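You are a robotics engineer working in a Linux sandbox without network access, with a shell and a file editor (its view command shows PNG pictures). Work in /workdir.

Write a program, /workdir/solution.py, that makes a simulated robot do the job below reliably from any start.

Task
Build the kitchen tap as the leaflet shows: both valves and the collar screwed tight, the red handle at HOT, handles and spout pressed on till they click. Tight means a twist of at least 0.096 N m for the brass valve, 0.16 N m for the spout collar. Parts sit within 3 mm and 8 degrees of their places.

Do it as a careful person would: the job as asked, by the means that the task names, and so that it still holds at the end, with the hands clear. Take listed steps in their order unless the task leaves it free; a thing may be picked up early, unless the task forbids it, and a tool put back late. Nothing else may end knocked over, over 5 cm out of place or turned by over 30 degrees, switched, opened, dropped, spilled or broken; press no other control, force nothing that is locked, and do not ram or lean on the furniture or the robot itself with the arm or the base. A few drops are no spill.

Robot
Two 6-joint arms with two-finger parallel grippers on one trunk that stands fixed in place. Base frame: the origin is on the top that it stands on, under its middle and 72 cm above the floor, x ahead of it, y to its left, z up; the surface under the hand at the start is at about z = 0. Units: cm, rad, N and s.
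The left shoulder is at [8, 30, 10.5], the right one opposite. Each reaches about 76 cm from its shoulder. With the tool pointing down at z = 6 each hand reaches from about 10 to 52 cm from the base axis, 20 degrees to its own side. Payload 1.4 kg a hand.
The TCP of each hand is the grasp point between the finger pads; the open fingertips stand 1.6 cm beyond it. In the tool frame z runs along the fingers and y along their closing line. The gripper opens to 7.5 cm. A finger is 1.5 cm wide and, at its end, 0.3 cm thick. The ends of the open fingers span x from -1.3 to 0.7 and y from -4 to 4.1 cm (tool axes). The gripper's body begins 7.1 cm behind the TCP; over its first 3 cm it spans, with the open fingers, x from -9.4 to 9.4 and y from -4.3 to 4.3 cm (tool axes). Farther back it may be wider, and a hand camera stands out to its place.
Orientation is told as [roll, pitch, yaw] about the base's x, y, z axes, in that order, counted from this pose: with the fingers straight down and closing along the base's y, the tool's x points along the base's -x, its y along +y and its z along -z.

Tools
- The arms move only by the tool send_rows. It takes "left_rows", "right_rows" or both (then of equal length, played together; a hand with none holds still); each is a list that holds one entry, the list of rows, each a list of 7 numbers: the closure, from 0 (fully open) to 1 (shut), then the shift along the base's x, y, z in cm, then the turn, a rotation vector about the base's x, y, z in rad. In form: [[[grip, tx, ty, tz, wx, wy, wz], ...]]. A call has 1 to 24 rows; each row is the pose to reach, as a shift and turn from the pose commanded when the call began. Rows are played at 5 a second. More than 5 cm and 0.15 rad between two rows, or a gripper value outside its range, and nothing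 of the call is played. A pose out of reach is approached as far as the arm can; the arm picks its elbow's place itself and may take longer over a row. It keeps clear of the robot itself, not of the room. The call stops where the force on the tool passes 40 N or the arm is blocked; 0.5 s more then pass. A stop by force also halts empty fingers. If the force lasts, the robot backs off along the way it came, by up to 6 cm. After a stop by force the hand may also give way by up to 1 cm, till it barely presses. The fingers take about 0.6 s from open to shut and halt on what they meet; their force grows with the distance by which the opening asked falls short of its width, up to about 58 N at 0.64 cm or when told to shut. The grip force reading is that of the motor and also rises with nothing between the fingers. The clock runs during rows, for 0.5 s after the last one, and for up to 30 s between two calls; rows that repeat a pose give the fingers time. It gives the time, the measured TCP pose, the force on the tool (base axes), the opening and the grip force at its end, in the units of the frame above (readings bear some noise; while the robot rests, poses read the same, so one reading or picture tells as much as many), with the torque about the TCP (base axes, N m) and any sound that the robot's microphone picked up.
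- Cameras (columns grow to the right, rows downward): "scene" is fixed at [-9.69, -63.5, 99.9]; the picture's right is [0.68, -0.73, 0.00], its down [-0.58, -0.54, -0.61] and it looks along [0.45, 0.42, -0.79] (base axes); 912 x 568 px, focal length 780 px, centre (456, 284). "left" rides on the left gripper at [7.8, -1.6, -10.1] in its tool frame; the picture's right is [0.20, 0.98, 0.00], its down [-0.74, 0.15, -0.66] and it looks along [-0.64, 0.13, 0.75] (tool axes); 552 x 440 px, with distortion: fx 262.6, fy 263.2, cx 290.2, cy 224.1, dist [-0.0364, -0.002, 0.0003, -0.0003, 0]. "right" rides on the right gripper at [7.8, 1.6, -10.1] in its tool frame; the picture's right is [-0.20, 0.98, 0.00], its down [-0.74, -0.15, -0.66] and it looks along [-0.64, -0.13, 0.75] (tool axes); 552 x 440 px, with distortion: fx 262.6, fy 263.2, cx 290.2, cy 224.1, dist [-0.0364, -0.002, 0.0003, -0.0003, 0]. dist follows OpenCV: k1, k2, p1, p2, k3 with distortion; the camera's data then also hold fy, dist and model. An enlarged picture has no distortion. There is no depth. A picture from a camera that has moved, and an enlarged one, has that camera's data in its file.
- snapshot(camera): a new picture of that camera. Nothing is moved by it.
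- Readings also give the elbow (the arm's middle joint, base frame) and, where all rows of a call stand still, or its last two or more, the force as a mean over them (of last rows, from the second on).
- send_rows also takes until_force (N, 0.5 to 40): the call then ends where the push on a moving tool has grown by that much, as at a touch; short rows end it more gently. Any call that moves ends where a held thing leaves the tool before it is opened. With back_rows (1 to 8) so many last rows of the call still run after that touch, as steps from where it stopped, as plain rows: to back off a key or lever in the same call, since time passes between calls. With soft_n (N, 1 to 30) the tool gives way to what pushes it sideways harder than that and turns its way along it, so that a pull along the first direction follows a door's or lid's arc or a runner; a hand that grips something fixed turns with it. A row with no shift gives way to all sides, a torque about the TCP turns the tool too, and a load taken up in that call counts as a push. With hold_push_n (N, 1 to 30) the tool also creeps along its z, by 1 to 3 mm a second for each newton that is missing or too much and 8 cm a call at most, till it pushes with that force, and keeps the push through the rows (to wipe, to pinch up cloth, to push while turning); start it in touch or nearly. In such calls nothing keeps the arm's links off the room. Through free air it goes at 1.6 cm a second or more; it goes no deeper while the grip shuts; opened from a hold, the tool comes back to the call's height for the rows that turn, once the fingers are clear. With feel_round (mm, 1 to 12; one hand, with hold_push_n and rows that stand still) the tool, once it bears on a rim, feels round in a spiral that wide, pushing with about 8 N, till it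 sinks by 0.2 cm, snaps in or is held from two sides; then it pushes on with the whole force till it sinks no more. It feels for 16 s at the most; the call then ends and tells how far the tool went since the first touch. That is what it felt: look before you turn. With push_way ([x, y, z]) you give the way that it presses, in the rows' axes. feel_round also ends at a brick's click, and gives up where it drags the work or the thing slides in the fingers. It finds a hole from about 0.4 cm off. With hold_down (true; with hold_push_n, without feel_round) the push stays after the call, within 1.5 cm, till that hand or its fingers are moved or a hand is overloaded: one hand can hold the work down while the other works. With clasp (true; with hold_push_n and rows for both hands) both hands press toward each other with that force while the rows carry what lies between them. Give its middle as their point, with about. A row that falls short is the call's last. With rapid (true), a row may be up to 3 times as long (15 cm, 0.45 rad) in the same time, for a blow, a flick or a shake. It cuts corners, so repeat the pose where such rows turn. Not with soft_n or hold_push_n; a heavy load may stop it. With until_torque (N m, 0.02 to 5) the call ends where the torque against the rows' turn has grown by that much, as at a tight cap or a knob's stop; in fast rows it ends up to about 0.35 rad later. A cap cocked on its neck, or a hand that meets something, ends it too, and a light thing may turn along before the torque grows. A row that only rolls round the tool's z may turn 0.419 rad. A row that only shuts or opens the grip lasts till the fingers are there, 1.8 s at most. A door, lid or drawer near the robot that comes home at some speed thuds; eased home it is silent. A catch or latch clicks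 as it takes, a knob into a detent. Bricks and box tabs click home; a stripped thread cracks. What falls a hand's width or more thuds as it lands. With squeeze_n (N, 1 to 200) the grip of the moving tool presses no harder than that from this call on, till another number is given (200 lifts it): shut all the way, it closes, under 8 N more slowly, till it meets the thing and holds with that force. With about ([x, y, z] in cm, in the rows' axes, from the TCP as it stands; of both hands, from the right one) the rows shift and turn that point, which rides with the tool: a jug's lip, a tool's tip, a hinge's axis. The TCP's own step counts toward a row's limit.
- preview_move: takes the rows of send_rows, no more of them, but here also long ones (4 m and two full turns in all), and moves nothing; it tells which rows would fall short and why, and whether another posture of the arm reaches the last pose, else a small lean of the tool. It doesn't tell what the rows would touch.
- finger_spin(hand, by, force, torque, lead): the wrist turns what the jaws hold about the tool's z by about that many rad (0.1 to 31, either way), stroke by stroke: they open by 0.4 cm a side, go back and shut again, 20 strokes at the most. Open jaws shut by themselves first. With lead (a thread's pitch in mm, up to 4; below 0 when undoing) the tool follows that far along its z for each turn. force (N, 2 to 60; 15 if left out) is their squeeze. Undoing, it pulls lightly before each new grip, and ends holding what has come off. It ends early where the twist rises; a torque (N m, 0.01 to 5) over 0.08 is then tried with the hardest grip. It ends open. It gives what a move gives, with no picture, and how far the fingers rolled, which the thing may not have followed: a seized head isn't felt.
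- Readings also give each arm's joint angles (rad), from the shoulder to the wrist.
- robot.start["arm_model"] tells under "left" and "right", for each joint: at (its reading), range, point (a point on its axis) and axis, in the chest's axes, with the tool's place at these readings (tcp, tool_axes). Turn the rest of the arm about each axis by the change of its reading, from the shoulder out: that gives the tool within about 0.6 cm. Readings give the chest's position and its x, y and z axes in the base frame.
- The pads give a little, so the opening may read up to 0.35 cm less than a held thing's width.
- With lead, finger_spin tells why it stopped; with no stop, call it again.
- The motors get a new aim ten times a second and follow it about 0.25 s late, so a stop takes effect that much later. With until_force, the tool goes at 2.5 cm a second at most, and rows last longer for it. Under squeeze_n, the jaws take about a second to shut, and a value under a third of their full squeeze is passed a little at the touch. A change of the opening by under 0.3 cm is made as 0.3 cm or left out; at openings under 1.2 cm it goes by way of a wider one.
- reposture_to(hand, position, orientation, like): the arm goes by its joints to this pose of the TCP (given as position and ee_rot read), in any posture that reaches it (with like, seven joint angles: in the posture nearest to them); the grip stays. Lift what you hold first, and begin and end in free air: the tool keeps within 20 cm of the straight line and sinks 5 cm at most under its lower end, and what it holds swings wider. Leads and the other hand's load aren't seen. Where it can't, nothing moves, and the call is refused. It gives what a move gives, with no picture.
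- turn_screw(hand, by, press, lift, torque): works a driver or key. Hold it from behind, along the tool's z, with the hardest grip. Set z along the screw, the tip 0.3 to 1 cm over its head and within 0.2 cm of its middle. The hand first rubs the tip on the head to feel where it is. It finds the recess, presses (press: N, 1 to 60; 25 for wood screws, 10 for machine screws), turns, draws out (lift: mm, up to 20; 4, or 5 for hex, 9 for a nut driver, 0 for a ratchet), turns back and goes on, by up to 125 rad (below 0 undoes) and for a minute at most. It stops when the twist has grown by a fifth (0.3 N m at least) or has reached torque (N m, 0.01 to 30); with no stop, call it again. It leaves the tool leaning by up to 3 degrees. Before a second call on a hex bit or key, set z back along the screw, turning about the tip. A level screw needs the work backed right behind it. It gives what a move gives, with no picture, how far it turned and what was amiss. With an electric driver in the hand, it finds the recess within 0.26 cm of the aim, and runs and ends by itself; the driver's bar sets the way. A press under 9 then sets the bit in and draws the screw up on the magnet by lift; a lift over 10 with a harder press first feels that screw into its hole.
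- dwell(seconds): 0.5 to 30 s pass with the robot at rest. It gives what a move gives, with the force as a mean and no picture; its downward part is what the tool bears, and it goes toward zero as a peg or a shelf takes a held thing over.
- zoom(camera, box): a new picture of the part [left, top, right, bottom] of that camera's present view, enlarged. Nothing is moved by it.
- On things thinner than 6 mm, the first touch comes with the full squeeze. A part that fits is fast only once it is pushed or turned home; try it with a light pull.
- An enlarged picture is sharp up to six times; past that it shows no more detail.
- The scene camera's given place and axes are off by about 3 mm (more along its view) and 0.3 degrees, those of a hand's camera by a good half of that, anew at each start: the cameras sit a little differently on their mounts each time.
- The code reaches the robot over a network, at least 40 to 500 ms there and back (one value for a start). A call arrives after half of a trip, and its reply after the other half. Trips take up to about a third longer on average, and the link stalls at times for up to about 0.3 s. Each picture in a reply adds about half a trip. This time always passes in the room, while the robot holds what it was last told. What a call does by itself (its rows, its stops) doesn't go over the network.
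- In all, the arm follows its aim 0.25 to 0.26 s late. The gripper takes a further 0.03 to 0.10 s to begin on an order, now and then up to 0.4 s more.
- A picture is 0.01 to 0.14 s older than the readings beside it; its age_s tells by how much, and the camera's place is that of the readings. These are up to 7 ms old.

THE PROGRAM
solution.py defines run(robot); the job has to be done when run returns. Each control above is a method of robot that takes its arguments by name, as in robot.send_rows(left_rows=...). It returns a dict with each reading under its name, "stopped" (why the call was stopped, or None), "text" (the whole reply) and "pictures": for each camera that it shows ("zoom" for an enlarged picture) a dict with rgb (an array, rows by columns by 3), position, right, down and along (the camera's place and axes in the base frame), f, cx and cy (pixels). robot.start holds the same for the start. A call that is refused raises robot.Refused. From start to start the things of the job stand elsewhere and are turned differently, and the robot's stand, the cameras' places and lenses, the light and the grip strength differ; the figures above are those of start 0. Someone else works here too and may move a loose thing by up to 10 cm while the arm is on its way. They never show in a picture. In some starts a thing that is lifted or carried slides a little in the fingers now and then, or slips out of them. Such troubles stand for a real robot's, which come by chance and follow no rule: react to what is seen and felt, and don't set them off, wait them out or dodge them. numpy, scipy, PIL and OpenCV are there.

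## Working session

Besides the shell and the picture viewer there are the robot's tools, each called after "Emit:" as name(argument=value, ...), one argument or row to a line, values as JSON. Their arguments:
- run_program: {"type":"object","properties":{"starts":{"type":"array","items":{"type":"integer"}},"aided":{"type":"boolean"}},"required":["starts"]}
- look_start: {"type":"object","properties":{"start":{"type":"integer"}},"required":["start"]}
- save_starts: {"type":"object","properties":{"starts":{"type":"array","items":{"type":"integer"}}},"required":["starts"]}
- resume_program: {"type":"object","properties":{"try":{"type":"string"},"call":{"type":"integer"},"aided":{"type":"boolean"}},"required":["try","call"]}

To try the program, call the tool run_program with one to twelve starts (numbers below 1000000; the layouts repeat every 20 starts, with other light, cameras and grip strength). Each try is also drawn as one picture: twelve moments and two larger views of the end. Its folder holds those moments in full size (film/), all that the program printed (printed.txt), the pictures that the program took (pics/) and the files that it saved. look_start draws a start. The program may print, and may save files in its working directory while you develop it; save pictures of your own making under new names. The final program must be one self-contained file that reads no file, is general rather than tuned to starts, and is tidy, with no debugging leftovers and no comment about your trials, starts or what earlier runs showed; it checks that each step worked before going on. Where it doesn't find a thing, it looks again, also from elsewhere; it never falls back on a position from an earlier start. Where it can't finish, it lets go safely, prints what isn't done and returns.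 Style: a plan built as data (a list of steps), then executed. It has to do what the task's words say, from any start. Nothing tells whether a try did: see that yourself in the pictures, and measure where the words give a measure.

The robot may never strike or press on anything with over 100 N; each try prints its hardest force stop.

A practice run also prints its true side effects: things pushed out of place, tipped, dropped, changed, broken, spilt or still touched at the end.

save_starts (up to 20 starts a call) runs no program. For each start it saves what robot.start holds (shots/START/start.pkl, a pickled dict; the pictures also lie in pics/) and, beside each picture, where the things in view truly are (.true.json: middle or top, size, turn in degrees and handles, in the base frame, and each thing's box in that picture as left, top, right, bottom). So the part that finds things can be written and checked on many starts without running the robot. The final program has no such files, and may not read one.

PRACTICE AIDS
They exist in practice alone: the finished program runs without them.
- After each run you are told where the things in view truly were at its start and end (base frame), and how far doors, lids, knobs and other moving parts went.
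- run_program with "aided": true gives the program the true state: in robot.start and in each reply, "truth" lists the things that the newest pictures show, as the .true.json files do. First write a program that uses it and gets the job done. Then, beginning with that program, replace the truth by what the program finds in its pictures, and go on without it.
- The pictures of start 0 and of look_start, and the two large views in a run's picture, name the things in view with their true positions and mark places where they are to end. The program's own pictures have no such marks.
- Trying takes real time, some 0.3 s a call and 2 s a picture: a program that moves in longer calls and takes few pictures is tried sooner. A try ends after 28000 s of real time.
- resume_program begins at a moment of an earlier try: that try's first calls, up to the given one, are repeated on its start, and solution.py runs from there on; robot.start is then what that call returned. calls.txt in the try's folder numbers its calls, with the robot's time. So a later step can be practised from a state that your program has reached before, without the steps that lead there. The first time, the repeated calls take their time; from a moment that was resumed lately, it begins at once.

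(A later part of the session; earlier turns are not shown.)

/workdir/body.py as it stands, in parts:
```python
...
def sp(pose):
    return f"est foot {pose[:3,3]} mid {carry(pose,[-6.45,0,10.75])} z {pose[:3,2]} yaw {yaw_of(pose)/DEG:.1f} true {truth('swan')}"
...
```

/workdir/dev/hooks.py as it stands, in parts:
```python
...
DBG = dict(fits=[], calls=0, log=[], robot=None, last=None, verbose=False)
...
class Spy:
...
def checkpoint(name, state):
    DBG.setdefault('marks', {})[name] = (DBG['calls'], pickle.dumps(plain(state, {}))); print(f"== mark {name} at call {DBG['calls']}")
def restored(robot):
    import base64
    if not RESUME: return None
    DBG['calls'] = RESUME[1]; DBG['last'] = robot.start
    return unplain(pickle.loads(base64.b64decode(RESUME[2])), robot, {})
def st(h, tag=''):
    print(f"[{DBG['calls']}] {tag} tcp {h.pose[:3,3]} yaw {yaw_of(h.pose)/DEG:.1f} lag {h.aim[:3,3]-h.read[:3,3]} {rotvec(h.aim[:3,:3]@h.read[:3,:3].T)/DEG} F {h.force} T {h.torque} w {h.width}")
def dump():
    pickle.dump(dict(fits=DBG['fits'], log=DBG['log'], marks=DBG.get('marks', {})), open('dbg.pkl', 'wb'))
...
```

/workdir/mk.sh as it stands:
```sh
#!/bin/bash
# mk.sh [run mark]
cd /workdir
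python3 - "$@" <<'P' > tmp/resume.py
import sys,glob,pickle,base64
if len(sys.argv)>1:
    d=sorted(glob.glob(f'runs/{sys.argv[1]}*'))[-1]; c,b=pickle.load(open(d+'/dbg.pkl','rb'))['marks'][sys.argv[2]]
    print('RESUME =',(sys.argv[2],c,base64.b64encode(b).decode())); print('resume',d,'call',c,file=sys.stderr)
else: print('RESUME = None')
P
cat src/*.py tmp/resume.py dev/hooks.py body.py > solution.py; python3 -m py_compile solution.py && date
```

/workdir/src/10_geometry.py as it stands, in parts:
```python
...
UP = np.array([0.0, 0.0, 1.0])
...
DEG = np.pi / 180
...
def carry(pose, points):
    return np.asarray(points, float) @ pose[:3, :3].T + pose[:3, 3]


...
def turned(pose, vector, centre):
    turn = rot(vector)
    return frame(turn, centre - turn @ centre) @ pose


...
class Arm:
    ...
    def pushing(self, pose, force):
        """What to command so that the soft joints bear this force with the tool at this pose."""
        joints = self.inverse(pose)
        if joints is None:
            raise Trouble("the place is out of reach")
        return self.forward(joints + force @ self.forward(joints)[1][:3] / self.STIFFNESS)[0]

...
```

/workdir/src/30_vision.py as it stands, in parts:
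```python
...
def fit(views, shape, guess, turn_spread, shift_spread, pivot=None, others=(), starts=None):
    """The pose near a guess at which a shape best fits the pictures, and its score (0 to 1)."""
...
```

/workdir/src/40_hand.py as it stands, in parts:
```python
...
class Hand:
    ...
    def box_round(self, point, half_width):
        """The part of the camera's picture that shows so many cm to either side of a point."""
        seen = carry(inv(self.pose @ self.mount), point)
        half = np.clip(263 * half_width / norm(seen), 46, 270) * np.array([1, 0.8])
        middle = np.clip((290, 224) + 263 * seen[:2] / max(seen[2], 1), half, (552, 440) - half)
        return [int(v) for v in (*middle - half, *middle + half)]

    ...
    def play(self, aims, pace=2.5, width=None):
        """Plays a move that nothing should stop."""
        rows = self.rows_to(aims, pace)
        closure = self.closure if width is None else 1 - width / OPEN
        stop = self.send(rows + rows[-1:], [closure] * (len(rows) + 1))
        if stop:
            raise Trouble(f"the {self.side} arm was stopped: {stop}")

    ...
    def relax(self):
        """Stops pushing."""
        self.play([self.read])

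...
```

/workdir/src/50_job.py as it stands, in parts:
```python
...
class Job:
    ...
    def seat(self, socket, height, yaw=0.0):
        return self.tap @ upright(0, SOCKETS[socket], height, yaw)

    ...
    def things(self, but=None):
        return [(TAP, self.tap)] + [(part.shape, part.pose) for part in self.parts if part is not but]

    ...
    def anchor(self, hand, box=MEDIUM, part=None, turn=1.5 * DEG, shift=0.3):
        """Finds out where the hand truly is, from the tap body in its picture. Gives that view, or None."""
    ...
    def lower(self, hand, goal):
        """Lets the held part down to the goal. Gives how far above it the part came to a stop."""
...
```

```bash
cd /workdir && cat src/40_hand.py src/50_job.py
```

```text
# ---------------------------------------------------------------- one hand

WIDE, MEDIUM, CLOSE = (0, 0, 552, 440), (120, 10, 460, 282), (190, 100, 390, 260)  # parts of the picture


class Hand:
    """Moves one arm by poses in the true frame; its camera keeps the readings' error known."""

    def __init__(self, robot, side):
        self.robot, self.side = robot, side
        start = robot.start
        self.arm = Arm(start["arm_model"][side], frame(clean(np.array(start["chest axes"]).T), start["chest position"]))
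        self.note(start)
        self.read = frame(self.arm.tool[:3, :3], self.read[:3, 3])
        self.aim = self.read.copy()  # the pose last commanded
        self.mount = inv(self.read) @ self.camera_pose(start["pictures"][side])
        self.mount_error = np.zeros(3)
        self.twist, self.shift = np.eye(3), np.zeros(3)  # from read to true
        self.closure, self.squeeze = 0.0, 200
        self.hold = None  # pose of the held part in the tool's frame

    # -- readings

    def note(self, reply):
        self.reply = reply
        angles = reply[self.side + "_ee_rot"]
        self.read = frame(Rotation.from_euler("xyz", angles).as_matrix() @ TOOL_DOWN, reply[self.side + "_position"])
        self.force = np.array(reply[self.side + "_wrist_force"], float)
        self.torque = np.array(reply[self.side + "_torque"], float)
        self.width = reply[self.side + "_grip_width"]

    @property
    def pose(self):
        return frame(self.twist @ self.read[:3, :3], self.read[:3, 3] + self.shift)

    def as_read(self, pose):
        return frame(self.twist.T @ pose[:3, :3], pose[:3, 3] - self.shift)

    def correct(self, change, views=()):
        """Takes in that the hand is truly at change @ pose."""
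        true = change @ self.pose
        self.twist, self.shift = clean(true[:3, :3] @ self.read[:3, :3].T), true[:3, 3] - self.read[:3, 3]
        for view in views:
            view.correct(change)

    def margin(self, pose):
        return self.arm.margin(self.as_read(pose))

    def within_reach(self, pose):
        """The pose, leaning outward about the fingertips as far as the wrist needs it."""
        axis = rot(self.arm.bearing(pose[:3, 3]) * UP) @ (0, -1, 0)
        for lean in np.arange(0, 50, 3) * DEG:
            leaning = turned(pose, lean * axis, carry(pose, TIP * UP))
            if self.margin(leaning) > 0.03:
                return leaning
        return pose

    @property
    def lag(self):
        """How far the commanded pose is ahead of the hand: shift, and turn about the vertical."""
        return np.r_[self.aim[:3, 3] - self.read[:3, 3], rotvec(self.aim[:3, :3] @ self.read[:3, :3].T)[2]]

    # -- pictures

    @staticmethod
    def camera_pose(picture):
        return frame(clean(np.array([picture["right"], picture["down"], picture["along"]]).T), picture["position"])

    def look(self, box=MEDIUM):
        picture = self.robot.zoom(camera=self.side, box=list(box))["pictures"]["zoom"]
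        self.read = self.camera_pose(picture) @ inv(self.mount)
        return View(picture, self.pose @ shifted(self.mount, self.mount_error), self.pose, self.width)

    def box_round(self, point, half_width):
        """The part of the camera's picture that shows so many cm to either side of a point."""
        seen = carry(inv(self.pose @ self.mount), point)
        half = np.clip(263 * half_width / norm(seen), 46, 270) * np.array([1, 0.8])
        middle = np.clip((290, 224) + 263 * seen[:2] / max(seen[2], 1), half, (552, 440) - half)
        return [int(v) for v in (*middle - half, *middle + half)]

    def find_fingers(self):
        """Measures where the camera really sits, from the outline of the open fingers."""
        view = self.look((170, 120, 410, 312))
        view.width = None
        pose, score = fit([view], finger_shape(self.width), view.tool, 0.004, 0.25, pivot=view.eye)
        if score > 0.45:
            self.mount_error -= carry(inv(view.tool) @ pose, TIP * UP) - TIP * UP
        return score > 0.45

    # -- moves

    def send(self, aims, closures=None, **options):
        """Plays commanded poses as rows. Gives the reason if the robot stopped them."""
        closures = [self.closure] * len(aims) if closures is None else closures
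        for first in range(0, len(aims), 24):
            batch = list(zip(aims, closures))[first:first + 24]
            rows = [[float(v) for v in (closure, *(aim[:3, 3] - self.aim[:3, 3]), *rotvec(aim[:3, :3] @ self.aim[:3, :3].T))]
                    for aim, closure in batch]
            self.note(self.robot.send_rows(**{self.side + "_rows": [rows]}, squeeze_n=self.squeeze, **options))
            self.aim, self.closure = batch[-1]
            if self.reply["stopped"] or "out of reach" in self.reply["text"]:
                self.aim = self.read.copy()  # the robot goes on from where it got to
                return self.reply["stopped"]
        return None

    def rows_to(self, aims, pace=2.5, turn_pace=0.13):
        """Commanded poses along straight lines through the aims."""
        rows, last = [], self.aim
        for aim in aims:
            turn = norm(rotvec(aim[:3, :3] @ last[:3, :3].T))
            count = int(max(norm(aim[:3, 3] - last[:3, 3]) / pace, turn / turn_pace)) + 1
            rows += [between(last, aim, share) for share in np.arange(1, count + 1) / count]
            last = aim
        return rows

    def play(self, aims, pace=2.5, width=None):
        """Plays a move that nothing should stop."""
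        rows = self.rows_to(aims, pace)
        closure = self.closure if width is None else 1 - width / OPEN
        stop = self.send(rows + rows[-1:], [closure] * (len(rows) + 1))
        if stop:
            raise Trouble(f"the {self.side} arm was stopped: {stop}")

    def glide(self, *goals, pace=2.5, width=None):
        """Goes through free air, to within some millimetres."""
        self.play([self.as_read(goal) for goal in goals], pace, width)

    def aim_for(self, goal):
        """What to command for a goal nearby, if the arm goes on trailing its aim as it does now."""
        goal = self.as_read(goal)
        return frame(clean(goal[:3, :3] @ self.read[:3, :3].T @ self.aim[:3, :3]),
                     goal[:3, 3] - self.read[:3, 3] + self.aim[:3, 3])

    def nudge(self, goal, pace=0.6):
        self.play([self.aim_for(goal)], pace)

    def settle(self, goal, point=np.zeros(3), aside=0.06, high=0.15):
        """Creeps in free air till the point (tool frame) is where the goal puts it."""
        for _ in range(7):
            miss = carry(goal, point) - carry(self.pose, point)
            askew = norm(rotvec(goal[:3, :3] @ self.pose[:3, :3].T)) > 1.2 * DEG
            if norm(miss[:2]) < aside and abs(miss[2]) < high and not askew:
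                return True
            miss[2] *= 0.75 * (abs(miss[2]) > high / 2)  # the shoulder sticks and then jumps
            step = shifted(self.pose, miss)
            if askew:
                step = turned(step, rotvec(goal[:3, :3] @ step[:3, :3].T), carry(step, point))
            self.nudge(step, max(0.12, norm(miss) / 6))
        return False

    def relax(self):
        """Stops pushing."""
        self.play([self.read])

    def grip(self, squeeze):
        self.squeeze = squeeze
        self.send([self.aim] * 7, [1.0] * 7)

    def spread(self, width):
        self.send([self.aim] * 3, [1 - width / OPEN] * 3)


# ---------------------------------------------------------------- the job

@dataclass(frozen=True)
class Handling:
    """How a kind of part is held and where it goes. Heights on the tap are those of its foot."""
    width: float  # between the fingers
    height: float
    tips: float  # the fingertips reach down to this height on the part
    squeeze: float
    mouth: float  # here it meets the first thing on its way down
    let_go: float  # here it is let go
    home: float  # here it ends


HANDLING = {
    "valve": Handling(HEX_FLATS, 5.4, 2.65, 25, BOSS, 8.15, 7.4),
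    "shroud": Handling(4.0, 1.8, 0.6, 20, 12.8, BOSS, BOSS),
    "red handle": Handling(4.1, 3.05, 1.0, 25, 12.8, 11.65, 11.45),
    "blue handle": Handling(4.1, 3.05, 1.0, 25, 12.8, 11.65, 11.45),
    "limiter": Handling(2.2, 1.2, 0.65, 15, NIPPLE, NIPPLE - 0.5, 7.2),
    "bush": Handling(2.3, 2.8, 1.7, 15, NIPPLE, NIPPLE - 0.4, 8.4),
    "collar": Handling(3.8, 2.2, 0.8, 25, NIPPLE + 0.4, 9.4, 9.4),
}


@dataclass(eq=False)
class Part:
    kind: str
    pose: np.ndarray
    socket: str = None  # where it has been built in

    @property
    def shape(self):
        return SHAPES[self.kind]


def grasp_pose(kind, pose, yaw, tilt):
    """The hand's pose for holding a part that stands at this pose."""
    axes = tool_axes(yaw, tilt)
    tips = pose[:3, 3] + rot(yaw * UP) @ (0.5 * np.sin(tilt), 0, HANDLING[kind].tips + 0.7 * np.sin(tilt))
    return frame(axes, tips - TIP * axes[:, 2])


def grasp_yaws(kind, pose, bearing):
    """The headings from which a part can be gripped, round the arm's own bearing."""
    if kind == "valve":
        nearest = bearing + wrap(yaw_of(pose) + 30 * DEG - bearing, 60 * DEG)
        return nearest + np.array([-60, 0, 60]) * DEG
    return bearing + np.arange(-75, 76, 15) * DEG


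def stood_up(shape, pose):
    return upright(*(carry(pose, shape.middle) - shape.middle), yaw_of(pose))


class Job:
    """What is known of the bench, and the skills that the plan is made of."""

    def __init__(self, robot):
        self.hands = [Hand(robot, "left"), Hand(robot, "right")]
        self.tap = None
        self.parts = []

    # -- what stands where

    def seat(self, socket, height, yaw=0.0):
        return self.tap @ upright(0, SOCKETS[socket], height, yaw)

    def assembly(self, but=None):
        """The shape of the tap as far as it is built."""
        shape = TAP
        for part in self.parts:
            if part.socket and part is not but and part.kind != "limiter":
                shape = shape.joined(part.shape, inv(self.tap) @ part.pose)
        return shape

    def things(self, but=None):
        return [(TAP, self.tap)] + [(part.shape, part.pose) for part in self.parts if part is not but]

    def clearance(self, pose, width, but=None):
        points = carry(pose, gripper_points(width))
        feet = [(ARM_FOOT, upright(*hand.arm.base, 0)) for hand in self.hands]
        gaps = [shape.gap(carry(inv(at), points)) for shape, at in self.things(but) + feet]
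        return min(*gaps, points[:, 2].min() - BOARD + 1.0)

    # -- seeing

    def anchor(self, hand, box=MEDIUM, part=None, turn=1.5 * DEG, shift=0.3):
        """Finds out where the hand truly is, from the tap body in its picture. Gives that view, or None."""
        view, other = hand.look(box), self.other(hand)
        view.strangers.append((other.pose, other.width))
        holder = next((h for h in self.hands if h.hold is not None), None)
        others = [(p.shape, holder.pose @ holder.hold if p is part and holder else p.pose)
                  for p in self.parts if not p.socket or p is part]
        shape = self.assembly(but=part)
        if len(view.outline(shape, self.tap, others)[0]) < 80:
            return None
        pose, score = fit([view], shape, self.tap, turn, shift, hand.pose[:3, 3], others)
        if score < 0.4:
            return None
        hand.correct(self.tap @ inv(pose), [view])
        return view

    def other(self, hand):
        return self.hands[hand is self.hands[0]]

    def close_view(self, hand, point):
        return hand.look(hand.box_round(point, 5.0))

    def watch(self, watcher, point, part=None):
        """Brings a free hand's camera to look at a point from the side."""
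        toward = unit(np.r_[watcher.arm.base - point[:2], 0]) @ rot(np.sign(watcher.arm.base[1]) * 20 * DEG * UP)
        axes = tool_axes(np.arctan2(-toward[1], -toward[0]), 34 * DEG)
        self.travel(watcher, frame(axes, point + 19 * toward + 12 * UP), width=OPEN)
        if not self.anchor(watcher, watcher.box_round(point, 15.0), part, 3 * DEG, 0.5):
            raise Trouble("the tap body is not seen from the side")

    def cross_check(self, hand, part, view):
        """Measures how the part sits in the fingers with both cameras; one alone misjudges its distance."""
        watcher, guess = self.other(hand), hand.pose @ hand.hold
        side = self.anchor(watcher, watcher.box_round(guess[:3, 3] - UP, 7.5), part, 0.3 * DEG, 0.2)
        if side:
            pose, score = fit([side, view], part.shape, guess, 1.5 * DEG, 0.2, others=self.things(part))
            print("    cross", near(guess, part.kind), near(pose, part.kind), truth("tap body"))
            if score > 0.35:
                hand.hold = inv(hand.pose) @ pose

    def sight(self, hand, part, lean, shift):
        """The pose at which a standing part is seen, or None."""
        view = self.close_view(hand, carry(part.pose, part.shape.middle))
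        turns = (0, 20, -20) if part.kind == "valve" else (0,)
        starts = [turned(part.pose, a * DEG * UP, part.pose[:3, 3]) for a in turns]
        spread = np.array([lean, lean, 20 * DEG if part.kind == "valve" else lean])
        pose, score = fit([view], part.shape, part.pose, spread, shift, others=self.things(part), starts=starts)
        return pose if score > 0.4 else None

    def locate(self, hand, part, lean=1.5 * DEG, shift=0.3):
        """Finds a loose part anew. As it stands on the level, it also tells the hand's height and lean."""
        pose = self.sight(hand, part, lean, shift)
        if pose is None:
            raise Trouble(f"the {part.kind} is not where it was")
        stood = stood_up(part.shape, pose)
        stood[2, 3] = part.pose[2, 3]
        hand.correct(stood @ inv(pose))
        part.pose = stood

    def follow(self, hand, part, shift=0.25):
        """Finds how high a part stands in its socket and how it is turned."""
        pose = self.sight(hand, part, 1.0 * DEG, shift)
        if pose is None:
            raise Trouble(f"the {part.kind} is not seen in its socket")
        seen = stood_up(part.shape, pose)
        part.pose = self.seat(part.socket, seen[2, 3], yaw_of(inv(self.tap) @ seen))
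        hand.correct(frame(place=part.pose[:3, 3] - seen[:3, 3]))

    def check_hold(self, hand, part):
        """Makes sure that the part is in the fingers, and measures how it sits there."""
        if hand.width < HANDLING[part.kind].width - 0.4:
            raise Trouble(f"the {part.kind} is not in the fingers")
        guess = hand.pose @ hand.hold
        pose, score = fit([hand.look(CLOSE)], part.shape, guess, 1.5 * DEG, 0.15, others=self.things(part))
        if score > 0.35:
            hand.hold = inv(hand.pose) @ pose

    # -- planning and travelling

    def best_yaw(self, hand, part, poses, tilt, yaws, width):
        """The cheapest of these headings for holding the part at all these poses, and its cost."""
        bearing = hand.arm.bearing(poses[0][:3, 3])
        best = None, np.inf
        for yaw in sorted(yaws, key=lambda yaw: abs(yaw - bearing)):
            cost = abs(yaw - bearing) / (90 * DEG)
            if cost < best[1]:
                grasps = [grasp_pose(part.kind, pose, yaw, tilt) for pose in poses]
                cost += 40 * max(0, 0.1 - min(map(hand.margin, grasps)))
                cost += 3 * max(0, 1.5 - min(self.clearance(grasp, width, part) for grasp in grasps))
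                best = min(best, (yaw, cost), key=lambda option: option[1])
        return best

    def plan_carry(self, part, socket):
        """The hand, its tilt and its headings at both ends for taking a part to a socket."""
        how = HANDLING[part.kind]
        source = [part.pose, raised(part.pose, how.height - how.tips + 1.5)]
        target = [self.seat(socket, how.let_go), self.seat(socket, how.mouth + 1.0)]
        options = []
        for hand in self.hands:
            for tilt in np.arange(12, 50, 4) * DEG:
                yaws = grasp_yaws(part.kind, part.pose, hand.arm.bearing(part.pose[:3, 3]))
                pick, cost = self.best_yaw(hand, part, source, tilt, yaws, how.width + 2.2)
                yaws = grasp_yaws("any", None, hand.arm.bearing(target[0][:3, 3]))
                place, more = self.best_yaw(hand, part, target, tilt, yaws, how.width + 1.4)
                options.append((cost + more + tilt / (15 * DEG), hand, tilt, pick, place))
                if cost + more < 0.4:
                    break
        return min(options, key=lambda option: option[0])[1:]

    def travel(self, hand, goal, part=None, width=None):
        """Goes up, over everything and down to the goal."""
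        start = hand.pose
        load = np.zeros((0, 3)) if part is None else carry(hand.hold, [(0, 0, 0)])
        way = [between(start, goal, share) for share in np.linspace(0, 1, 9)]
        lifts = []
        for pose in way:
            lift = 0.0
            while lift < 25 and (self.clearance(raised(pose, lift), max(hand.width, width or 0), part) < 2.0 or
                                 any(shape.gap(carry(inv(at) @ raised(pose, lift), load)) < 3.0
                                     for shape, at in self.things(part) if len(load))):
                lift += 1.0
            lifts.append(pose[2, 3] + lift)
        top = max(lifts[1:-1])
        way = [hand.within_reach(raised(pose, max(0, top - pose[2, 3]))) for pose in way]
        hand.glide(*way, pace=3.0)
        hand.glide(goal, pace=1.5, width=width)

    def park(self, hand):
        side = np.sign(hand.arm.base[1])
        goal = frame(tool_axes(side * 25 * DEG, 20 * DEG), (*hand.arm.base + (20, side * 9), 20))
        if norm(hand.pose[:3, 3] - goal[:3, 3]) > 3:
            self.travel(hand, goal)

    def call_up(self, hand):
        """Makes room for this hand."""
        self.park(self.other(hand))

    # -- taking and putting

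    def take(self, hand, part, yaw, tilt):
        how = HANDLING[part.kind]

        def grasp():
            heading = yaw if part.kind != "valve" else grasp_yaws(part.kind, part.pose, yaw)[1]
            return grasp_pose(part.kind, part.pose, heading, tilt)

        self.travel(hand, raised(grasp(), how.height - how.tips + 1.8), width=how.width + 2.2)
        self.locate(hand, part, 3 * DEG, 0.6)
        hand.settle(raised(grasp(), how.height - how.tips + 0.6), TIP * UP, 0.25, 0.6)
        hand.nudge(raised(grasp(), 0.8), 0.3)
        for _ in range(2):
            self.locate(hand, part)
            hand.settle(grasp(), TIP * UP, 0.08, 0.1)
        hand.hold = inv(hand.pose) @ part.pose
        hand.grip(how.squeeze)
        self.check_hold(hand, part)
        hand.nudge(raised(hand.pose, 2.5))

    def line_up(self, hand, part, goal):
        """Brings the held part's foot to a pose over its socket."""
        for round_, height in enumerate((0.4, 0.0, 0.0)):
            view = self.anchor(hand, part=part, turn=(1 if round_ else 2.5) * DEG, shift=0.3 if round_ else 0.5)
            if not view:
                raise Trouble("the tap body is not seen")
            if round_ == 0:
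                self.check_hold(hand, part)
            if round_ == 1 and part.kind in ("limiter", "bush", "collar"):
                self.watch(self.other(hand), goal[:3, 3], part)
                self.cross_check(hand, part, view)
            aim = frame(rot(swing((hand.pose @ hand.hold)[:3, 2], UP)) @ (hand.pose @ hand.hold)[:3, :3], goal[:3, 3])
            hand.settle(raised(aim, height) @ inv(hand.hold), hand.hold[:3, 3], 0.05 if round_ else 0.2, 0.4)

    def lower(self, hand, goal):
        """Lets the held part down to the goal. Gives how far above it the part came to a stop."""
        free = hand.lag[2]
        for _ in range(30):
            miss = goal[:3, 3] - (hand.pose @ hand.hold)[:3, 3]
            if miss[2] > -0.08 or hand.lag[2] < free - 1.1:
                break
            hand.nudge(shifted(hand.pose, (*np.clip(0.7 * miss[:2], -0.1, 0.1), max(miss[2] - 0.08, -0.4))), 0.12)
            st(hand, f"lower {(hand.pose @ hand.hold)[:3, 3] - goal[:3, 3]}")
        return -miss[2]

    def put(self, kind, socket):
        how = HANDLING[kind]
        loose = [part for part in self.parts if part.kind == kind and not part.socket]
        part = min(loose, key=lambda part: norm(part.pose[:3, 3] - self.seat(socket, 0)[:3, 3]))
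        hand, tilt, pick, place = self.plan_carry(part, socket)
        print("plan", kind, socket, hand.side, np.array([tilt, pick, place]) / DEG)
        self.call_up(hand)
        self.take(hand, part, pick, tilt)
        st(hand, f"took {near(hand.pose @ hand.hold, kind)}")
        above = self.seat(socket, how.mouth + 0.6)
        self.travel(hand, grasp_pose(kind, raised(above, 1.3), place, tilt), part)
        self.line_up(hand, part, above)
        st(hand, f"lined {near(hand.pose @ hand.hold, kind)}")
        short = self.lower(hand, self.seat(socket, how.let_go))
        hand.relax()
        hand.spread(hand.width + 1.4)
        part.pose, part.socket, hand.hold = stood_up(part.shape, hand.pose @ hand.hold), socket, None
        if kind not in ("limiter", "bush"):
            self.follow(hand, part)
        self.close_view(self.other(hand), part.pose[:3, 3])
        st(hand, f"put short {short:.2f} {near(part.pose, kind)}")
        if kind in ("limiter", "bush", "shroud"):
            part.pose = self.seat(socket, how.home)
        hand.nudge(raised(hand.pose, how.height - how.tips + 1.5), pace=1.0)

    # -- screwing

    def built(self, kind, socket):
        return next(part for part in self.parts if (part.kind, part.socket) == (kind, socket))

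    def nearest_hand(self, point):
        return min(self.hands, key=lambda hand: norm(point[:2] - hand.arm.base))

    def screw(self, kind, socket, pitch, torque):
        how, part = HANDLING[kind], self.built(kind, socket)
        hand, tilt, width = self.nearest_hand(part.pose[:3, 3]), 15 * DEG, how.width + 1.7
        bearing = hand.arm.bearing(part.pose[:3, 3])
        self.call_up(hand)
        self.travel(hand, raised(grasp_pose(kind, part.pose, bearing, tilt), how.height - how.tips + 1.0), width=width)
        self.anchor(hand, part=part, turn=2 * DEG)
        self.follow(hand, part)
        hand.settle(raised(grasp_pose(kind, part.pose, bearing, tilt), 0.5), TIP * UP, 0.2, 0.3)
        turned_by = 0.0
        for stroke in range(18):
            if stroke % 3 == 0:
                self.follow(hand, part)
                print("   ", near(part.pose, kind))
            first = grasp_yaws("valve", part.pose, bearing + 50 * DEG)[1] if kind == "valve" else bearing + 55 * DEG
            back = np.linspace(yaw_of(hand.pose), first, 17)[1:]
            hand.play([hand.aim_for(grasp_pose(kind, part.pose, yaw, tilt)) for yaw in back])
            hand.settle(grasp_pose(kind, part.pose, first, tilt), TIP * UP, 0.15, 0.15)
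            hand.grip(how.squeeze)
            axis = carry(hand.aim @ inv(hand.pose), part.pose[:3, 3])
            before = hand.pose
            rows = [raised(turned(hand.aim, -a * UP, axis), -pitch * a / (2 * np.pi)) for a in np.arange(1, 17) * 7.5 * DEG]
            stop = hand.send(rows, until_torque=0.15)
            angle = wrap(yaw_of(before) - yaw_of(hand.pose))
            turned_by += angle
            part.pose = raised(turned(part.pose, -angle * UP, part.pose[:3, 3]), -pitch * angle / (2 * np.pi))
            print(f"stroke {stroke} {turned_by / DEG:.0f}", near(part.pose, kind), hand.lag, hand.torque[2], hand.width)
            if stop:
                break
            hand.spread(width)
        hand.grip(200)
        for _ in range(20):
            hand.play([turned(hand.aim, -1.2 * DEG * UP, axis)])
            print("tighten", near(part.pose, kind), hand.lag[3] / DEG, hand.torque[2])
            if -hand.lag[3] * 10 > torque:
                break
        hand.spread(width)
        self.follow(hand, part)
        st(hand, f"tight {near(part.pose, kind)}")
        part.pose = self.seat(socket, how.home, yaw_of(inv(self.tap) @ part.pose))
        hand.nudge(raised(hand.pose, how.height - how.tips + 1.5), pace=1.0)

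    # -- pressing

    def press(self, kind, socket):
        how, part = HANDLING[kind], self.built(kind, socket)
        hand = self.nearest_hand(part.pose[:3, 3])
        bearing = hand.arm.bearing(part.pose[:3, 3])
        corner = np.array([0.4, 0, TIP])
        top = carry(part.pose, how.height * UP)
        axes = hand.within_reach(frame(tool_axes(bearing, 12 * DEG), top + (TIP + 2) * UP))[:3, :3]
        self.call_up(hand)
        self.travel(hand, frame(axes, top + 2 * UP - axes @ corner), width=0)
        self.anchor(hand, part=part, turn=2 * DEG)
        self.follow(hand, part)
        top = carry(part.pose, how.height * UP)
        hand.settle(frame(axes, top + 0.6 * UP - axes @ corner), corner, 0.1, 0.3)
        for _ in range(25):
            hand.play([raised(hand.aim, -0.35)], 0.12)
            st(hand, f"press {carry(hand.pose, corner) - top} {near(part.pose, kind)}")
            if "snap" in hand.reply["text"] or hand.force[2] > 33:
                break
        hand.relax()
        hand.nudge(raised(hand.pose, 2.0))
        self.anchor(hand, part=part)
        self.follow(hand, part)
        st(hand, f"pressed {near(part.pose, kind)}")
```

```bash
cd /workdir && cat dev/hooks.py body.py dev/body_seq.py dev/show.py dev/pr.sh; cat tmp/t11.py; ls runs
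```

```text
# ================= development hooks (not part of the final program)
import pickle, time
np.set_printoptions(precision=2, suppress=True, linewidth=200)
DBG = dict(fits=[], calls=0, log=[], robot=None, last=None, verbose=False)
def shape_name(s):
    return 'tap' if s.middle == TAP.middle else next((k for k, v in SHAPES.items() if v is s), 'other')
class Spy:
    def __init__(s, robot): s._r = robot; s.start = robot.start; s.Refused = robot.Refused
    def __getattr__(s, name):
        f = getattr(s._r, name)
        def call(**kw):
            r = f(**kw); DBG['calls'] += 1; DBG['last'] = r
            for p in r.get('pictures', {}).values(): p['call'] = DBG['calls']
            DBG['log'].append((DBG['calls'], name, kw, {k: v for k, v in r.items() if k not in ('pictures',)}))
            if name != 'zoom':
                extra = [l for l in r['text'].split('\n') if not l.startswith(('time_s', 'left_', 'right_', 'chest', 'left joints', 'right joints'))]
                if extra or r.get('stopped'): print(f"   [{DBG['calls']}] {name}:", r.get('stopped'), extra)
            return r
        return call
_vinit = View.__init__
def _vi(self, picture, *a, **k):
    _vinit(self, picture, *a, **k); self.call = picture.get('call')
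View.__init__ = _vi
_fit = fit
def fit(views, shape, guess, turn_spread, shift_spread, pivot=None, others=(), starts=None):
    pose, score = _fit(views, shape, guess, turn_spread, shift_spread, pivot, others, starts)
    DBG['fits'].append(dict(views=[dict(call=v.call, f=v.focal, c=v.centre, camera=v.camera, tool=v.tool, width=v.width) for v in views],
        shape=shape_name(shape), guess=guess, turn=turn_spread, shift=shift_spread, pivot=pivot, others=[(shape_name(s), p) for s, p in others], starts=starts, pose=pose, score=score))
    if DBG['verbose']:
        m = shape.middle
        print(f"   fit#{len(DBG['fits'])-1} [{views[0].call}] {shape_name(shape)} {score:.2f} d={carry(pose,m)-carry(guess,m)} rot={rotvec(pose@inv(guess))/DEG}")
    return pose, score
def plain(o, memo):
    if isinstance(o, Spy): return ('#robot',)
    if isinstance(o, Shape): return ('#shape', shape_name(o))
    if isinstance(o, View): return None
    if isinstance(o, dict): return {k: plain(v, memo) for k, v in o.items() if k not in ('pictures', 'truth')}
    if isinstance(o, (list, tuple)): return type(o)(plain(v, memo) for v in o)
    if type(o).__name__ in globals() and hasattr(o, '__dict__') and not callable(o):
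        if id(o) in memo: return ('#ref', id(o))
        memo[id(o)] = 1
        return ('#obj', type(o).__name__, id(o), plain(o.__dict__, memo))
    return o
def unplain(o, robot, memo):
    if isinstance(o, tuple) and o and isinstance(o[0], str) and o[0].startswith('#'):
        if o[0] == '#robot': return robot
        if o[0] == '#shape': return TAP if o[1] == 'tap' else SHAPES[o[1]]
        if o[0] == '#ref': return memo[o[1]]
        x = object.__new__(globals()[o[1]]); memo[o[2]] = x; x.__dict__.update(unplain(o[3], robot, memo)); return x
    if isinstance(o, dict): return {k: unplain(v, robot, memo) for k, v in o.items()}
    if isinstance(o, (list, tuple)): return type(o)(unplain(v, robot, memo) for v in o)
    return o
def checkpoint(name, state):
    DBG.setdefault('marks', {})[name] = (DBG['calls'], pickle.dumps(plain(state, {}))); print(f"== mark {name} at call {DBG['calls']}")
def restored(robot):
    import base64
    if not RESUME: return None
    DBG['calls'] = RESUME[1]; DBG['last'] = robot.start
    return unplain(pickle.loads(base64.b64decode(RESUME[2])), robot, {})
def st(h, tag=''):
    print(f"[{DBG['calls']}] {tag} tcp {h.pose[:3,3]} yaw {yaw_of(h.pose)/DEG:.1f} lag {h.aim[:3,3]-h.read[:3,3]} {rotvec(h.aim[:3,:3]@h.read[:3,:3].T)/DEG} F {h.force} T {h.torque} w {h.width}")
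def dump():
    pickle.dump(dict(fits=DBG['fits'], log=DBG['log'], marks=DBG.get('marks', {})), open('dbg.pkl', 'wb'))
def truth(name):
    return [(t['centre'], t.get('yaw'), t.get('tilt')) for t in DBG['last'].get('truth', {}).get('things', []) if name in t['name']] if isinstance(DBG['last'].get('truth'), dict) else [(t['centre'], t.get('yaw'), t.get('tilt')) for t in DBG['last'].get('truth', []) if name in t['name']]
def near(pose, kind):
    h = dict(spout=0).get(kind, None)
    c = carry(pose, [0, 0, HANDLING[kind].height / 2]) if kind != 'spout' else carry(pose, [-6.45, 0, 10.75])
    key = {'valve': 'brass', 'red handle': 'red tap', 'blue handle': 'blue tap', 'spout': 'swan'}.get(kind, kind)
    ts = truth(key) or DBG.get('lasttruth', {}).get(key, [])
    if not ts: return f"est {c} lean {lean_of(pose)/DEG:.1f}"
    t = min(ts, key=lambda t: norm(t[0] - c))
    return f"est {c} lean {lean_of(pose)/DEG:.1f} true {t}"
HANDLING['spout']=Handling(2.0,21.5,6.5,200,11.6,9.6,8.6)
def spout_grasp(height,heading,tilt):
    axes=tool_axes(heading,tilt); return frame(axes,height*UP-(TIP-.9)*axes[:,2])
def levelled(part,pose):
    up=part.pose[2,:3]; mid=carry(pose,part.shape.middle)
    level=turned(pose,swing(pose[:3,:3]@up,UP),mid)
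    return raised(level,carry(part.pose,part.shape.middle)[2]-mid[2])
def see_spout(job,hand,part,lean,shift):
    view=hand.look(WIDE)
    pose,score=fit([view],part.shape,part.pose,lean,shift,others=job.things(part))
    level=levelled(part,pose); hand.correct(level@inv(pose)); part.pose=level
    hand.look(hand.box_round(carry(part.pose,3*UP),5))
def sp(pose):
    return f"est foot {pose[:3,3]} mid {carry(pose,[-6.45,0,10.75])} z {pose[:3,2]} yaw {yaw_of(pose)/DEG:.1f} true {truth('swan')}"
def pick_spout(job):
    hand=job.hands[1]; part=next(p for p in job.parts if p.kind=='spout')
    G=spout_grasp(6.7,-80*DEG,76*DEG)
    job.call_up(hand)
    job.travel(hand,raised(part.pose@G,4),width=4.2)
    job.anchor(hand,WIDE,turn=3*DEG,shift=.6)
    see_spout(job,hand,part,3*DEG,.5); st(hand,sp(part.pose))
    hand.settle(raised(part.pose@G,1.8),TIP*UP,.25,.6)
    see_spout(job,hand,part,1.5*DEG,.3); st(hand,sp(part.pose))
    hand.settle(raised(part.pose@G,.3),TIP*UP,.1,.2)
    see_spout(job,hand,part,1.5*DEG,.3); st(hand,sp(part.pose))
    hand.settle(part.pose@G,TIP*UP,.1,.2)
    hand.hold=inv(hand.pose)@part.pose; hand.grip(200); st(hand,'grip '+sp(hand.pose@hand.hold))
    hand.nudge(raised(hand.pose,3))
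    pose,score=fit([hand.look(WIDE)],part.shape,hand.pose@hand.hold,2*DEG,.2,hand.pose[:3,3],others=job.things(part))
    hand.hold=inv(hand.pose)@pose; st(hand,'lifted '+sp(pose))
    goal=job.seat('middle',13.6,90*DEG)@inv(hand.hold)
    hand.glide(hand.within_reach(raised(hand.pose,4)),hand.within_reach(raised(between(hand.pose,goal,.4),7)),raised(goal,4),pace=2)
    hand.glide(goal,pace=1); st(hand,'over '+sp(hand.pose@hand.hold))
    checkpoint('15',job)
def line_spout(job):
    hand,watcher=job.hands[1],job.hands[0]; part=next(p for p in job.parts if p.kind=='spout')
    job.watch(watcher,carry(job.tap,13*UP),part)
    for height in (12.8,12.2,12.2):
        side=job.anchor(watcher,watcher.box_round(carry(job.tap,17*UP),20),part,.5*DEG,.2)
        own=job.anchor(hand,WIDE,part,2*DEG,.5)
        if own is None: own=hand.look(WIDE); print('no own anchor')
        pose,score=fit([side,own],part.shape,hand.pose@hand.hold,2*DEG,.3,others=job.things(part))
        hand.hold=inv(hand.pose)@pose; st(hand,sp(pose))
        watcher.look(watcher.box_round(carry(job.tap,13*UP),6))
        hand.settle(job.seat('middle',height,90*DEG)@inv(hand.hold),hand.hold[:3,3],.06,.3)
    checkpoint('16',job)
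def run(robot):
    robot=Spy(robot); DBG['verbose']=True
    try:
        job=restored(robot)
        pick_spout(job); line_spout(job)
    finally: dump()
def stub_survey(job):
    job.tap=upright(36.5,-4,0)
    for k,x,y in [('valve',35.5,13),('valve',42.8,13),('red handle',42.5,19.7),('blue handle',38.3,25.7),('shroud',24,-26.8),('shroud',27.5,-33.2),('limiter',25,-13),('bush',25,-5.5),('collar',25,2)]:
        job.parts.append(Part(k,upright(x,y,1.2)))
    job.parts.append(Part('spout',frame(np.array([[0,0,1],[1,0,0],[0,1,0.]]),(22.45,-20.5,3.4))))
    for h in job.hands: print(h.find_fingers(),h.mount_error)
STEPS=[('put','valve','COLD'),('screw','valve','COLD',.18,.4),('put','valve','HOT'),('screw','valve','HOT',.18,.4),
 ('put','shroud','HOT'),('put','shroud','COLD'),('put','red handle','HOT'),('press','red handle','HOT'),('put','blue handle','COLD'),('press','blue handle','COLD'),
 ('put','limiter','middle'),('put','bush','middle'),('put','collar','middle'),('screw','collar','middle',.15,.4)]
def run(robot):
    robot=Spy(robot); DBG['verbose']=True
    try:
        job=restored(robot); first=int(RESUME[0]) if job else 0
        if not job: job=Job(robot); stub_survey(job)
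        if job and RESUME[1]==539:
            for p in job.parts:
                if p.socket: p.pose=job.seat(p.socket,HANDLING[p.kind].home,yaw_of(p.pose))
        for i,s in list(enumerate(STEPS))[first:]:
            checkpoint(str(i),job); getattr(job,s[0])(*s[1:])
        checkpoint(str(len(STEPS)),job)
    finally: dump()
import sys,glob,pickle,json,os
sys.path.insert(0,'/workdir/dev')
from mont import mont
for f in sorted(glob.glob('/workdir/src/*.py')): exec(open(f).read())
np.set_printoptions(precision=2,suppress=True,linewidth=200)
def rundir(k): return sorted(glob.glob(f'/workdir/runs/{k}*'))[-1] if k!='last' else sorted(glob.glob('/workdir/runs/*/dbg.pkl'))[-1][:-8]
def shp(n): return TAP if n=='tap' else SHAPES.get(n)
def loadrun(k):
    d=rundir(k);return d,pickle.load(open(d+'/dbg.pkl','rb'))
def offset(d,D):
    if 'off' not in D:
        z=[c for c,n,_,_ in D['log'] if n=='zoom'];fs=sorted(glob.glob(d+'/pics/*_zoom.png'),key=lambda s:int(os.path.basename(s).split('_')[0]))
        D['off']=dict(zip(z,fs[-len(z):]))
    return D['off']
def rgbof(d,D,c): return cv2.cvtColor(cv2.imread(offset(d,D)[c]),cv2.COLOR_BGR2RGB)
def viewof(d,D,v):
    w=View(dict(rgb=rgbof(d,D,v['call']),f=v['f'],cx=v['c'][0]+.5,cy=v['c'][1]+.5),v['camera'],v['tool'],v['width']);w.call=v['call'];return w
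def overlay(v,items,k=1.0,im=None):
    im=cv2.resize(v.rgb,None,fx=k,fy=k,interpolation=cv2.INTER_CUBIC) if im is None else im
    for (s,p,o),col in zip(items,[(0,255,0),(255,0,255),(0,255,255),(255,255,0)]*9):
        for u in v.outline(s,p,o)[1]: cv2.circle(im,tuple(np.round(((u+.5)*k-.5)*16).astype(int)),9,col,-1,cv2.LINE_AA,4)
    return im
def pic(d,D,c,k=1.0,ov=True):
    im=cv2.resize(rgbof(d,D,c),None,fx=k,fy=k,interpolation=cv2.INTER_CUBIC);n=0
    for f in D['fits']:
        for v in f['views']:
            if v['call']==c and shp(f['shape']) and ov:
                w=viewof(d,D,v)
                for u in w.outline(shp(f['shape']),f['pose'],[(shp(a),b) for a,b in f['others']])[1]: cv2.circle(im,tuple(np.round(((u+.5)*k-.5)*16).astype(int)),9,(0,255,0) if f['shape']=='tap' else (255,0,255),-1,cv2.LINE_AA,4)
    return im
if __name__=='__main__':
    d,D=loadrun(sys.argv[1]);a=[x for x in sys.argv[2:] if x[0].isdigit()];o=dict(x.split('=') for x in sys.argv[2:] if '=' in x)
    cs=[int(x) for x in a] or sorted(offset(d,D))
    mont([pic(d,D,c,float(o.get('k',1)),o.get('ov','1')=='1') for c in cs],int(o.get('cols',3)),'/workdir/tmp/a.png',labels=cs)
#!/bin/bash
# pr.sh run [grep -v pattern]
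cat /workdir/runs/$1*/printed.txt | grep -v "${2:-zzzz}" | sed 's/ lag \(\[[^]]*\]\) \[[^]]*\]/ lag \1/; s/  */ /g; s/\[ /[/g; s/ \]/]/g' | cut -c1-${3:-200}
import sys; sys.path.insert(0,'dev')
from show import *
S=pickle.load(open('shots/5/start.pkl','rb'))
chest=frame(clean(np.array(S["chest axes"]).T),S["chest position"]);arms={s:Arm(S['arm_model'][s],chest) for s in('left','right')}
SP=frame(np.array([[0,0,1],[1,0,0],[0,1,0.]]),(22.45,-20.5,3.4));T=upright(36.5,-4,0)
A=TAP.joined(SHAPES['collar'],upright(0,0,9.4))
for y in (8.5,-8.5): A=A.joined(SHAPES['shroud'],upright(0,y,9.6)).joined(SHAPES['red handle'],upright(0,y,11.45))
def dense(w):
    P=[]
    for z in np.linspace(TIP,-4.6,25):
        th=np.interp(z,(-3.5,-1,TIP),(1.5,.65,.3));b=np.interp(z,(-4.6,-.5,TIP),(-10,-2.4,-.6))
        P+=[(x,s*(w/2+y),z) for x in np.linspace(b,.7,20) for y in (0,th) for s in(1,-1)]
    P+=[(x,y,z) for x in np.linspace(-9.4,9.4,19) for y in np.linspace(-4.3,4.3,9) for z in(-7.1,-10,-13)]
    P+=[(x,y,z) for x in (6,8,10.5) for y in (-2.5,0,2.5) for z in(-9,-11,-13)]
    return np.array(P)
ARC=np.array(SPOUT_BEND[4:]+[(-13,0,z) for z in (13.5,13,12.5,12)])
def arcgap(G,w): return norm(carry(G,dense(w))[:,None]-ARC[None],axis=2).min()-1
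def grasp(g,heading,tilt):
    "tool pose in the spout's frame"
    ax=tool_axes(heading,tilt);return frame(ax,np.array([0,0,g])-(TIP-.9)*ax[:,2])
cam=np.array([7.8,1.6,-10.1]);CA=np.array([[-.2,.98,0],[-.74,-.15,-.66],[-.64,-.13,.75]])
def row(G,p): s=CA@(carry(inv(G),p)-cam);return 224+263*s[1]/s[2]
if __name__=='__main__':
  for g in (6.5,7.5):
    for tilt in (60,68,75):
      for roll in (0,20,35):
        G=grasp(g,(-90+roll)*DEG,tilt*DEG);P=SP@G
        print(f'g{g} t{tilt} r{roll} arc {arcgap(G,3.4):.1f} {arcgap(G,2):.1f} pick m {arms["right"].margin(P):.2f} {arms["right"].margin(raised(P,8)):.2f} tap {A.gap(carry(inv(T)@P,dense(3.4))):.1f} board {carry(P,dense(3.4))[:,2].min()-1.2:.1f} rows foot {row(G,(0,0,0)):.0f} -2: {row(G,(0,0,-2)):.0f}',end=' | ')
        for h in (-10,5,20,35):
            Q=T@upright(0,0,8.9,(h+90-roll)*DEG)@G
            print(f'h{h} m {min(arms["right"].margin(Q),arms["right"].margin(raised(Q,5))):.2f} c {A.gap(carry(inv(T)@Q,dense(3.4))):.1f}',end='; ')
        print()
  for g in (5,7,9):
    for tilt in (45,60,75):
      print('left g',g,'tilt',tilt,end=': ')
      for h in (-60,-45,-30,-15,0):
        G=grasp(g,h*DEG,tilt*DEG);Q=T@upright(0,0,8.6)@G
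        print(f'h{h} m {arms["left"].margin(Q):.2f} c {A.gap(carry(inv(T)@Q,dense(3.4))):.1f} arc {arcgap(G,3.4):.1f}',end='; ')
      print()
002_start1
003_start5
004_start18
004_start19
004_start2
004_start7
005_start5
006_start7
007_start5
008_start5
009_start5
010_start5
011_start5
012_start5
013_start5
014_start5
015_start5
016_start5
017_start5
018_start5
019_start5
```

```bash
cd /workdir && dev/pr.sh 019 | tail -40; nproc; free -g
```

```text
 fit#0 [808] spout 0.41 d=[-0.37 1.04 0.85] rot=[-0.07 -2.13 4.09]
[809] est foot [22.09 -19.82 3.4] mid [33.27 -25.49 3.4] z [1. 0.07 0.] yaw 90.1 true [([33.3, -27.0, 3.4], -127.0, 90)] tcp [29.58 -20.7 7.43] yaw -0.0 lag [-0.11 0.08 -0.3] F [1. -0.2 0.7] T [0.06 0
 fit#1 [811] spout 0.38 d=[0.08 0.06 -0.03] rot=[0.06 -0.96 2.34]
[812] est foot [22.19 -19.96 3.4] mid [33.59 -25.16 3.4] z [0.99 0.11 0.] yaw 93.5 true [([33.3, -27.0, 3.4], -127.0, 90)] tcp [28.89 -19.36 5.98] yaw 3.6 lag [-0.01 -0. -0.01] F [1.7 -0.3 -0.3] T [0.
 fit#2 [815] spout 0.56 d=[0.06 -0.51 -0.14] rot=[-0.22 1.99 -5.97]
[816] est foot [22.22 -19.95 3.4] mid [33.02 -26.32 3.4] z [1. 0.01 0.] yaw 81.9 true [([33.3, -27.0, 3.4], -127.0, 90)] tcp [28.95 -19.34 4.73] yaw 6.3 lag [-0.06 -0.01 -0.12] F [0.9 0. 0.] T [0.01 0
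[819] grip est foot [22.25 -19.93 3.37] mid [33.03 -26.33 3.37] z [1. 0. 0.] yaw 140.1 true [([33.4, -26.8, 3.5], -108.0, 90)] tcp [29.06 -19.98 4.05] yaw 0.6 lag [-0.1 -0.01 -0.14] F [0.4 0.9 1.1] T 
 fit#3 [821] spout 0.65 d=[0.04 0.03 0.05] rot=[0.06 0.17 0.34]
[821] lifted est foot [21.93 -20.03 5.75] mid [32.74 -26.37 5.42] z [1. 0.01 -0.03] yaw -82.0 true [([33.0, -26.9, 5.4], -152.0, 92)] tcp [28.72 -20.08 6.15] yaw 0.3 lag [0.24 0.09 0.76] F [0.6 -0.3 -
[823] over est foot [35.9 -4.21 12.57] mid [36.36 -10.38 23.48] z [0.04 0.03 1.] yaw 90.6 true [([35.9, -10.8, 25.2], 1.0, 4)] tcp [35.52 -4.16 19.36] yaw 10.6 lag [0.35 0.04 1.01] F [0.4 0.5 -0.8] T 
== mark 15 at call 823
 fit#4 [826] tap 0.60 d=[-0.03 0.05 0.11] rot=[-0.1 -0.28 0.01]
 fit#5 [827] tap 0.59 d=[-0.02 0.04 0.02] rot=[0.06 0.05 0.12]
 fit#6 [828] tap 0.64 d=[0.86 0.33 -1.62] rot=[-0.39 -0.33 -0.41]
 fit#7 [827] spout 0.69 d=[0.1 0. -0.03] rot=[-0.15 1.82 -0.04]
[828] est foot [34.95 -4.67 14.17] mid [35.84 -10.87 25.03] z [0.07 0.02 1.] yaw 90.8 true [([35.9, -10.8, 25.1], 1.0, 4)] tcp [34.66 -4.65 20.98] yaw 10.9 lag [0.42 0.1 1.02] F [0.4 0.5 -0.8] T [0.06
 fit#8 [832] tap 0.61 d=[0.02 -0.01 0.] rot=[-0.07 -0.06 -0.04]
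 fit#9 [833] tap 0.69 d=[0.09 0.08 -0.06] rot=[0.1 0.06 0.15]
 fit#10 [832] spout 0.66 d=[0. 0.01 -0.] rot=[-0.27 0.46 -0.]
[833] est foot [36.33 -4.07 12.94] mid [36.32 -10.51 23.7] z [-0. 0. 1.] yaw 90.1 true [([36.3, -10.5, 23.8], 0.0, 1)] tcp [35.51 -4.22 19.71] yaw 10.1 lag [0.4 0.07 0.89] F [0.6 -0.3 -1.] T [0.11 0.0
 fit#11 [837] tap 0.60 d=[-0.02 0.05 0.02] rot=[0.02 0.02 0.08]
 fit#12 [838] tap 0.68 d=[0. -0.08 -0.] rot=[0.01 0.06 -0.13]
 fit#13 [837] spout 0.68 d=[-0.01 -0. -0.] rot=[0.05 0.13 0.01]
[838] est foot [36.35 -4.01 12.16] mid [36.37 -10.45 22.91] z [-0. 0. 1.] yaw 90.1 true [([36.4, -10.5, 23.0], 0.0, 1)] tcp [35.56 -4.16 18.92] yaw 10.1 lag [0.46 0.1 0.87] F [1. -0.7 -0.5] T [0.07 0.
== mark 16 at call 840
2
               total        used        free      shared  buff/cache   available
Mem:               3           0           3           0           0           3
Swap:              0           0           0
```

```bash
cd /workdir && cp dev/spout.py body.py && cat >> body.py <<'E'
def run(robot):
    robot=Spy(robot); DBG['verbose']=True
    try:
        job=restored(robot)
        hand,watcher=job.hands[1],job.hands[0]; part=next(p for p in job.parts if p.kind=='spout')
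        def see(tag):
            side=job.anchor(watcher,watcher.box_round(carry(job.tap,17*UP),20),part,.5*DEG,.2)
            pose,score=fit([side],part.shape,hand.pose@hand.hold,1*DEG,.2,others=job.things(part))
            st(hand,tag+' read '+str((hand.pose@hand.hold)[:3,3])+' '+sp(pose))
        see('start')
        short=job.lower(hand,job.seat('middle',8.6))
        see('lowered'); checkpoint('17',job)
        base=hand.read.copy()
        for f in range(4,44,4):
            hand.play([hand.arm.pushing(hand.read,-f*UP)],.2)
            see(f'push {f}')
            if 'heard' in hand.reply['text']: break
        hand.relax(); see('relaxed'); checkpoint('18',job)
        axis=carry(hand.aim@inv(hand.pose),job.seat('middle',15)[:3,3])
        for k in range(5):
            hand.play([turned(hand.aim,-3*DEG*UP,axis)]); see(f'turn {k}')
    finally: dump()
E
./mk.sh 019 16
```

```text
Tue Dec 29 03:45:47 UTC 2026resume runs/019_start5 call 840
```

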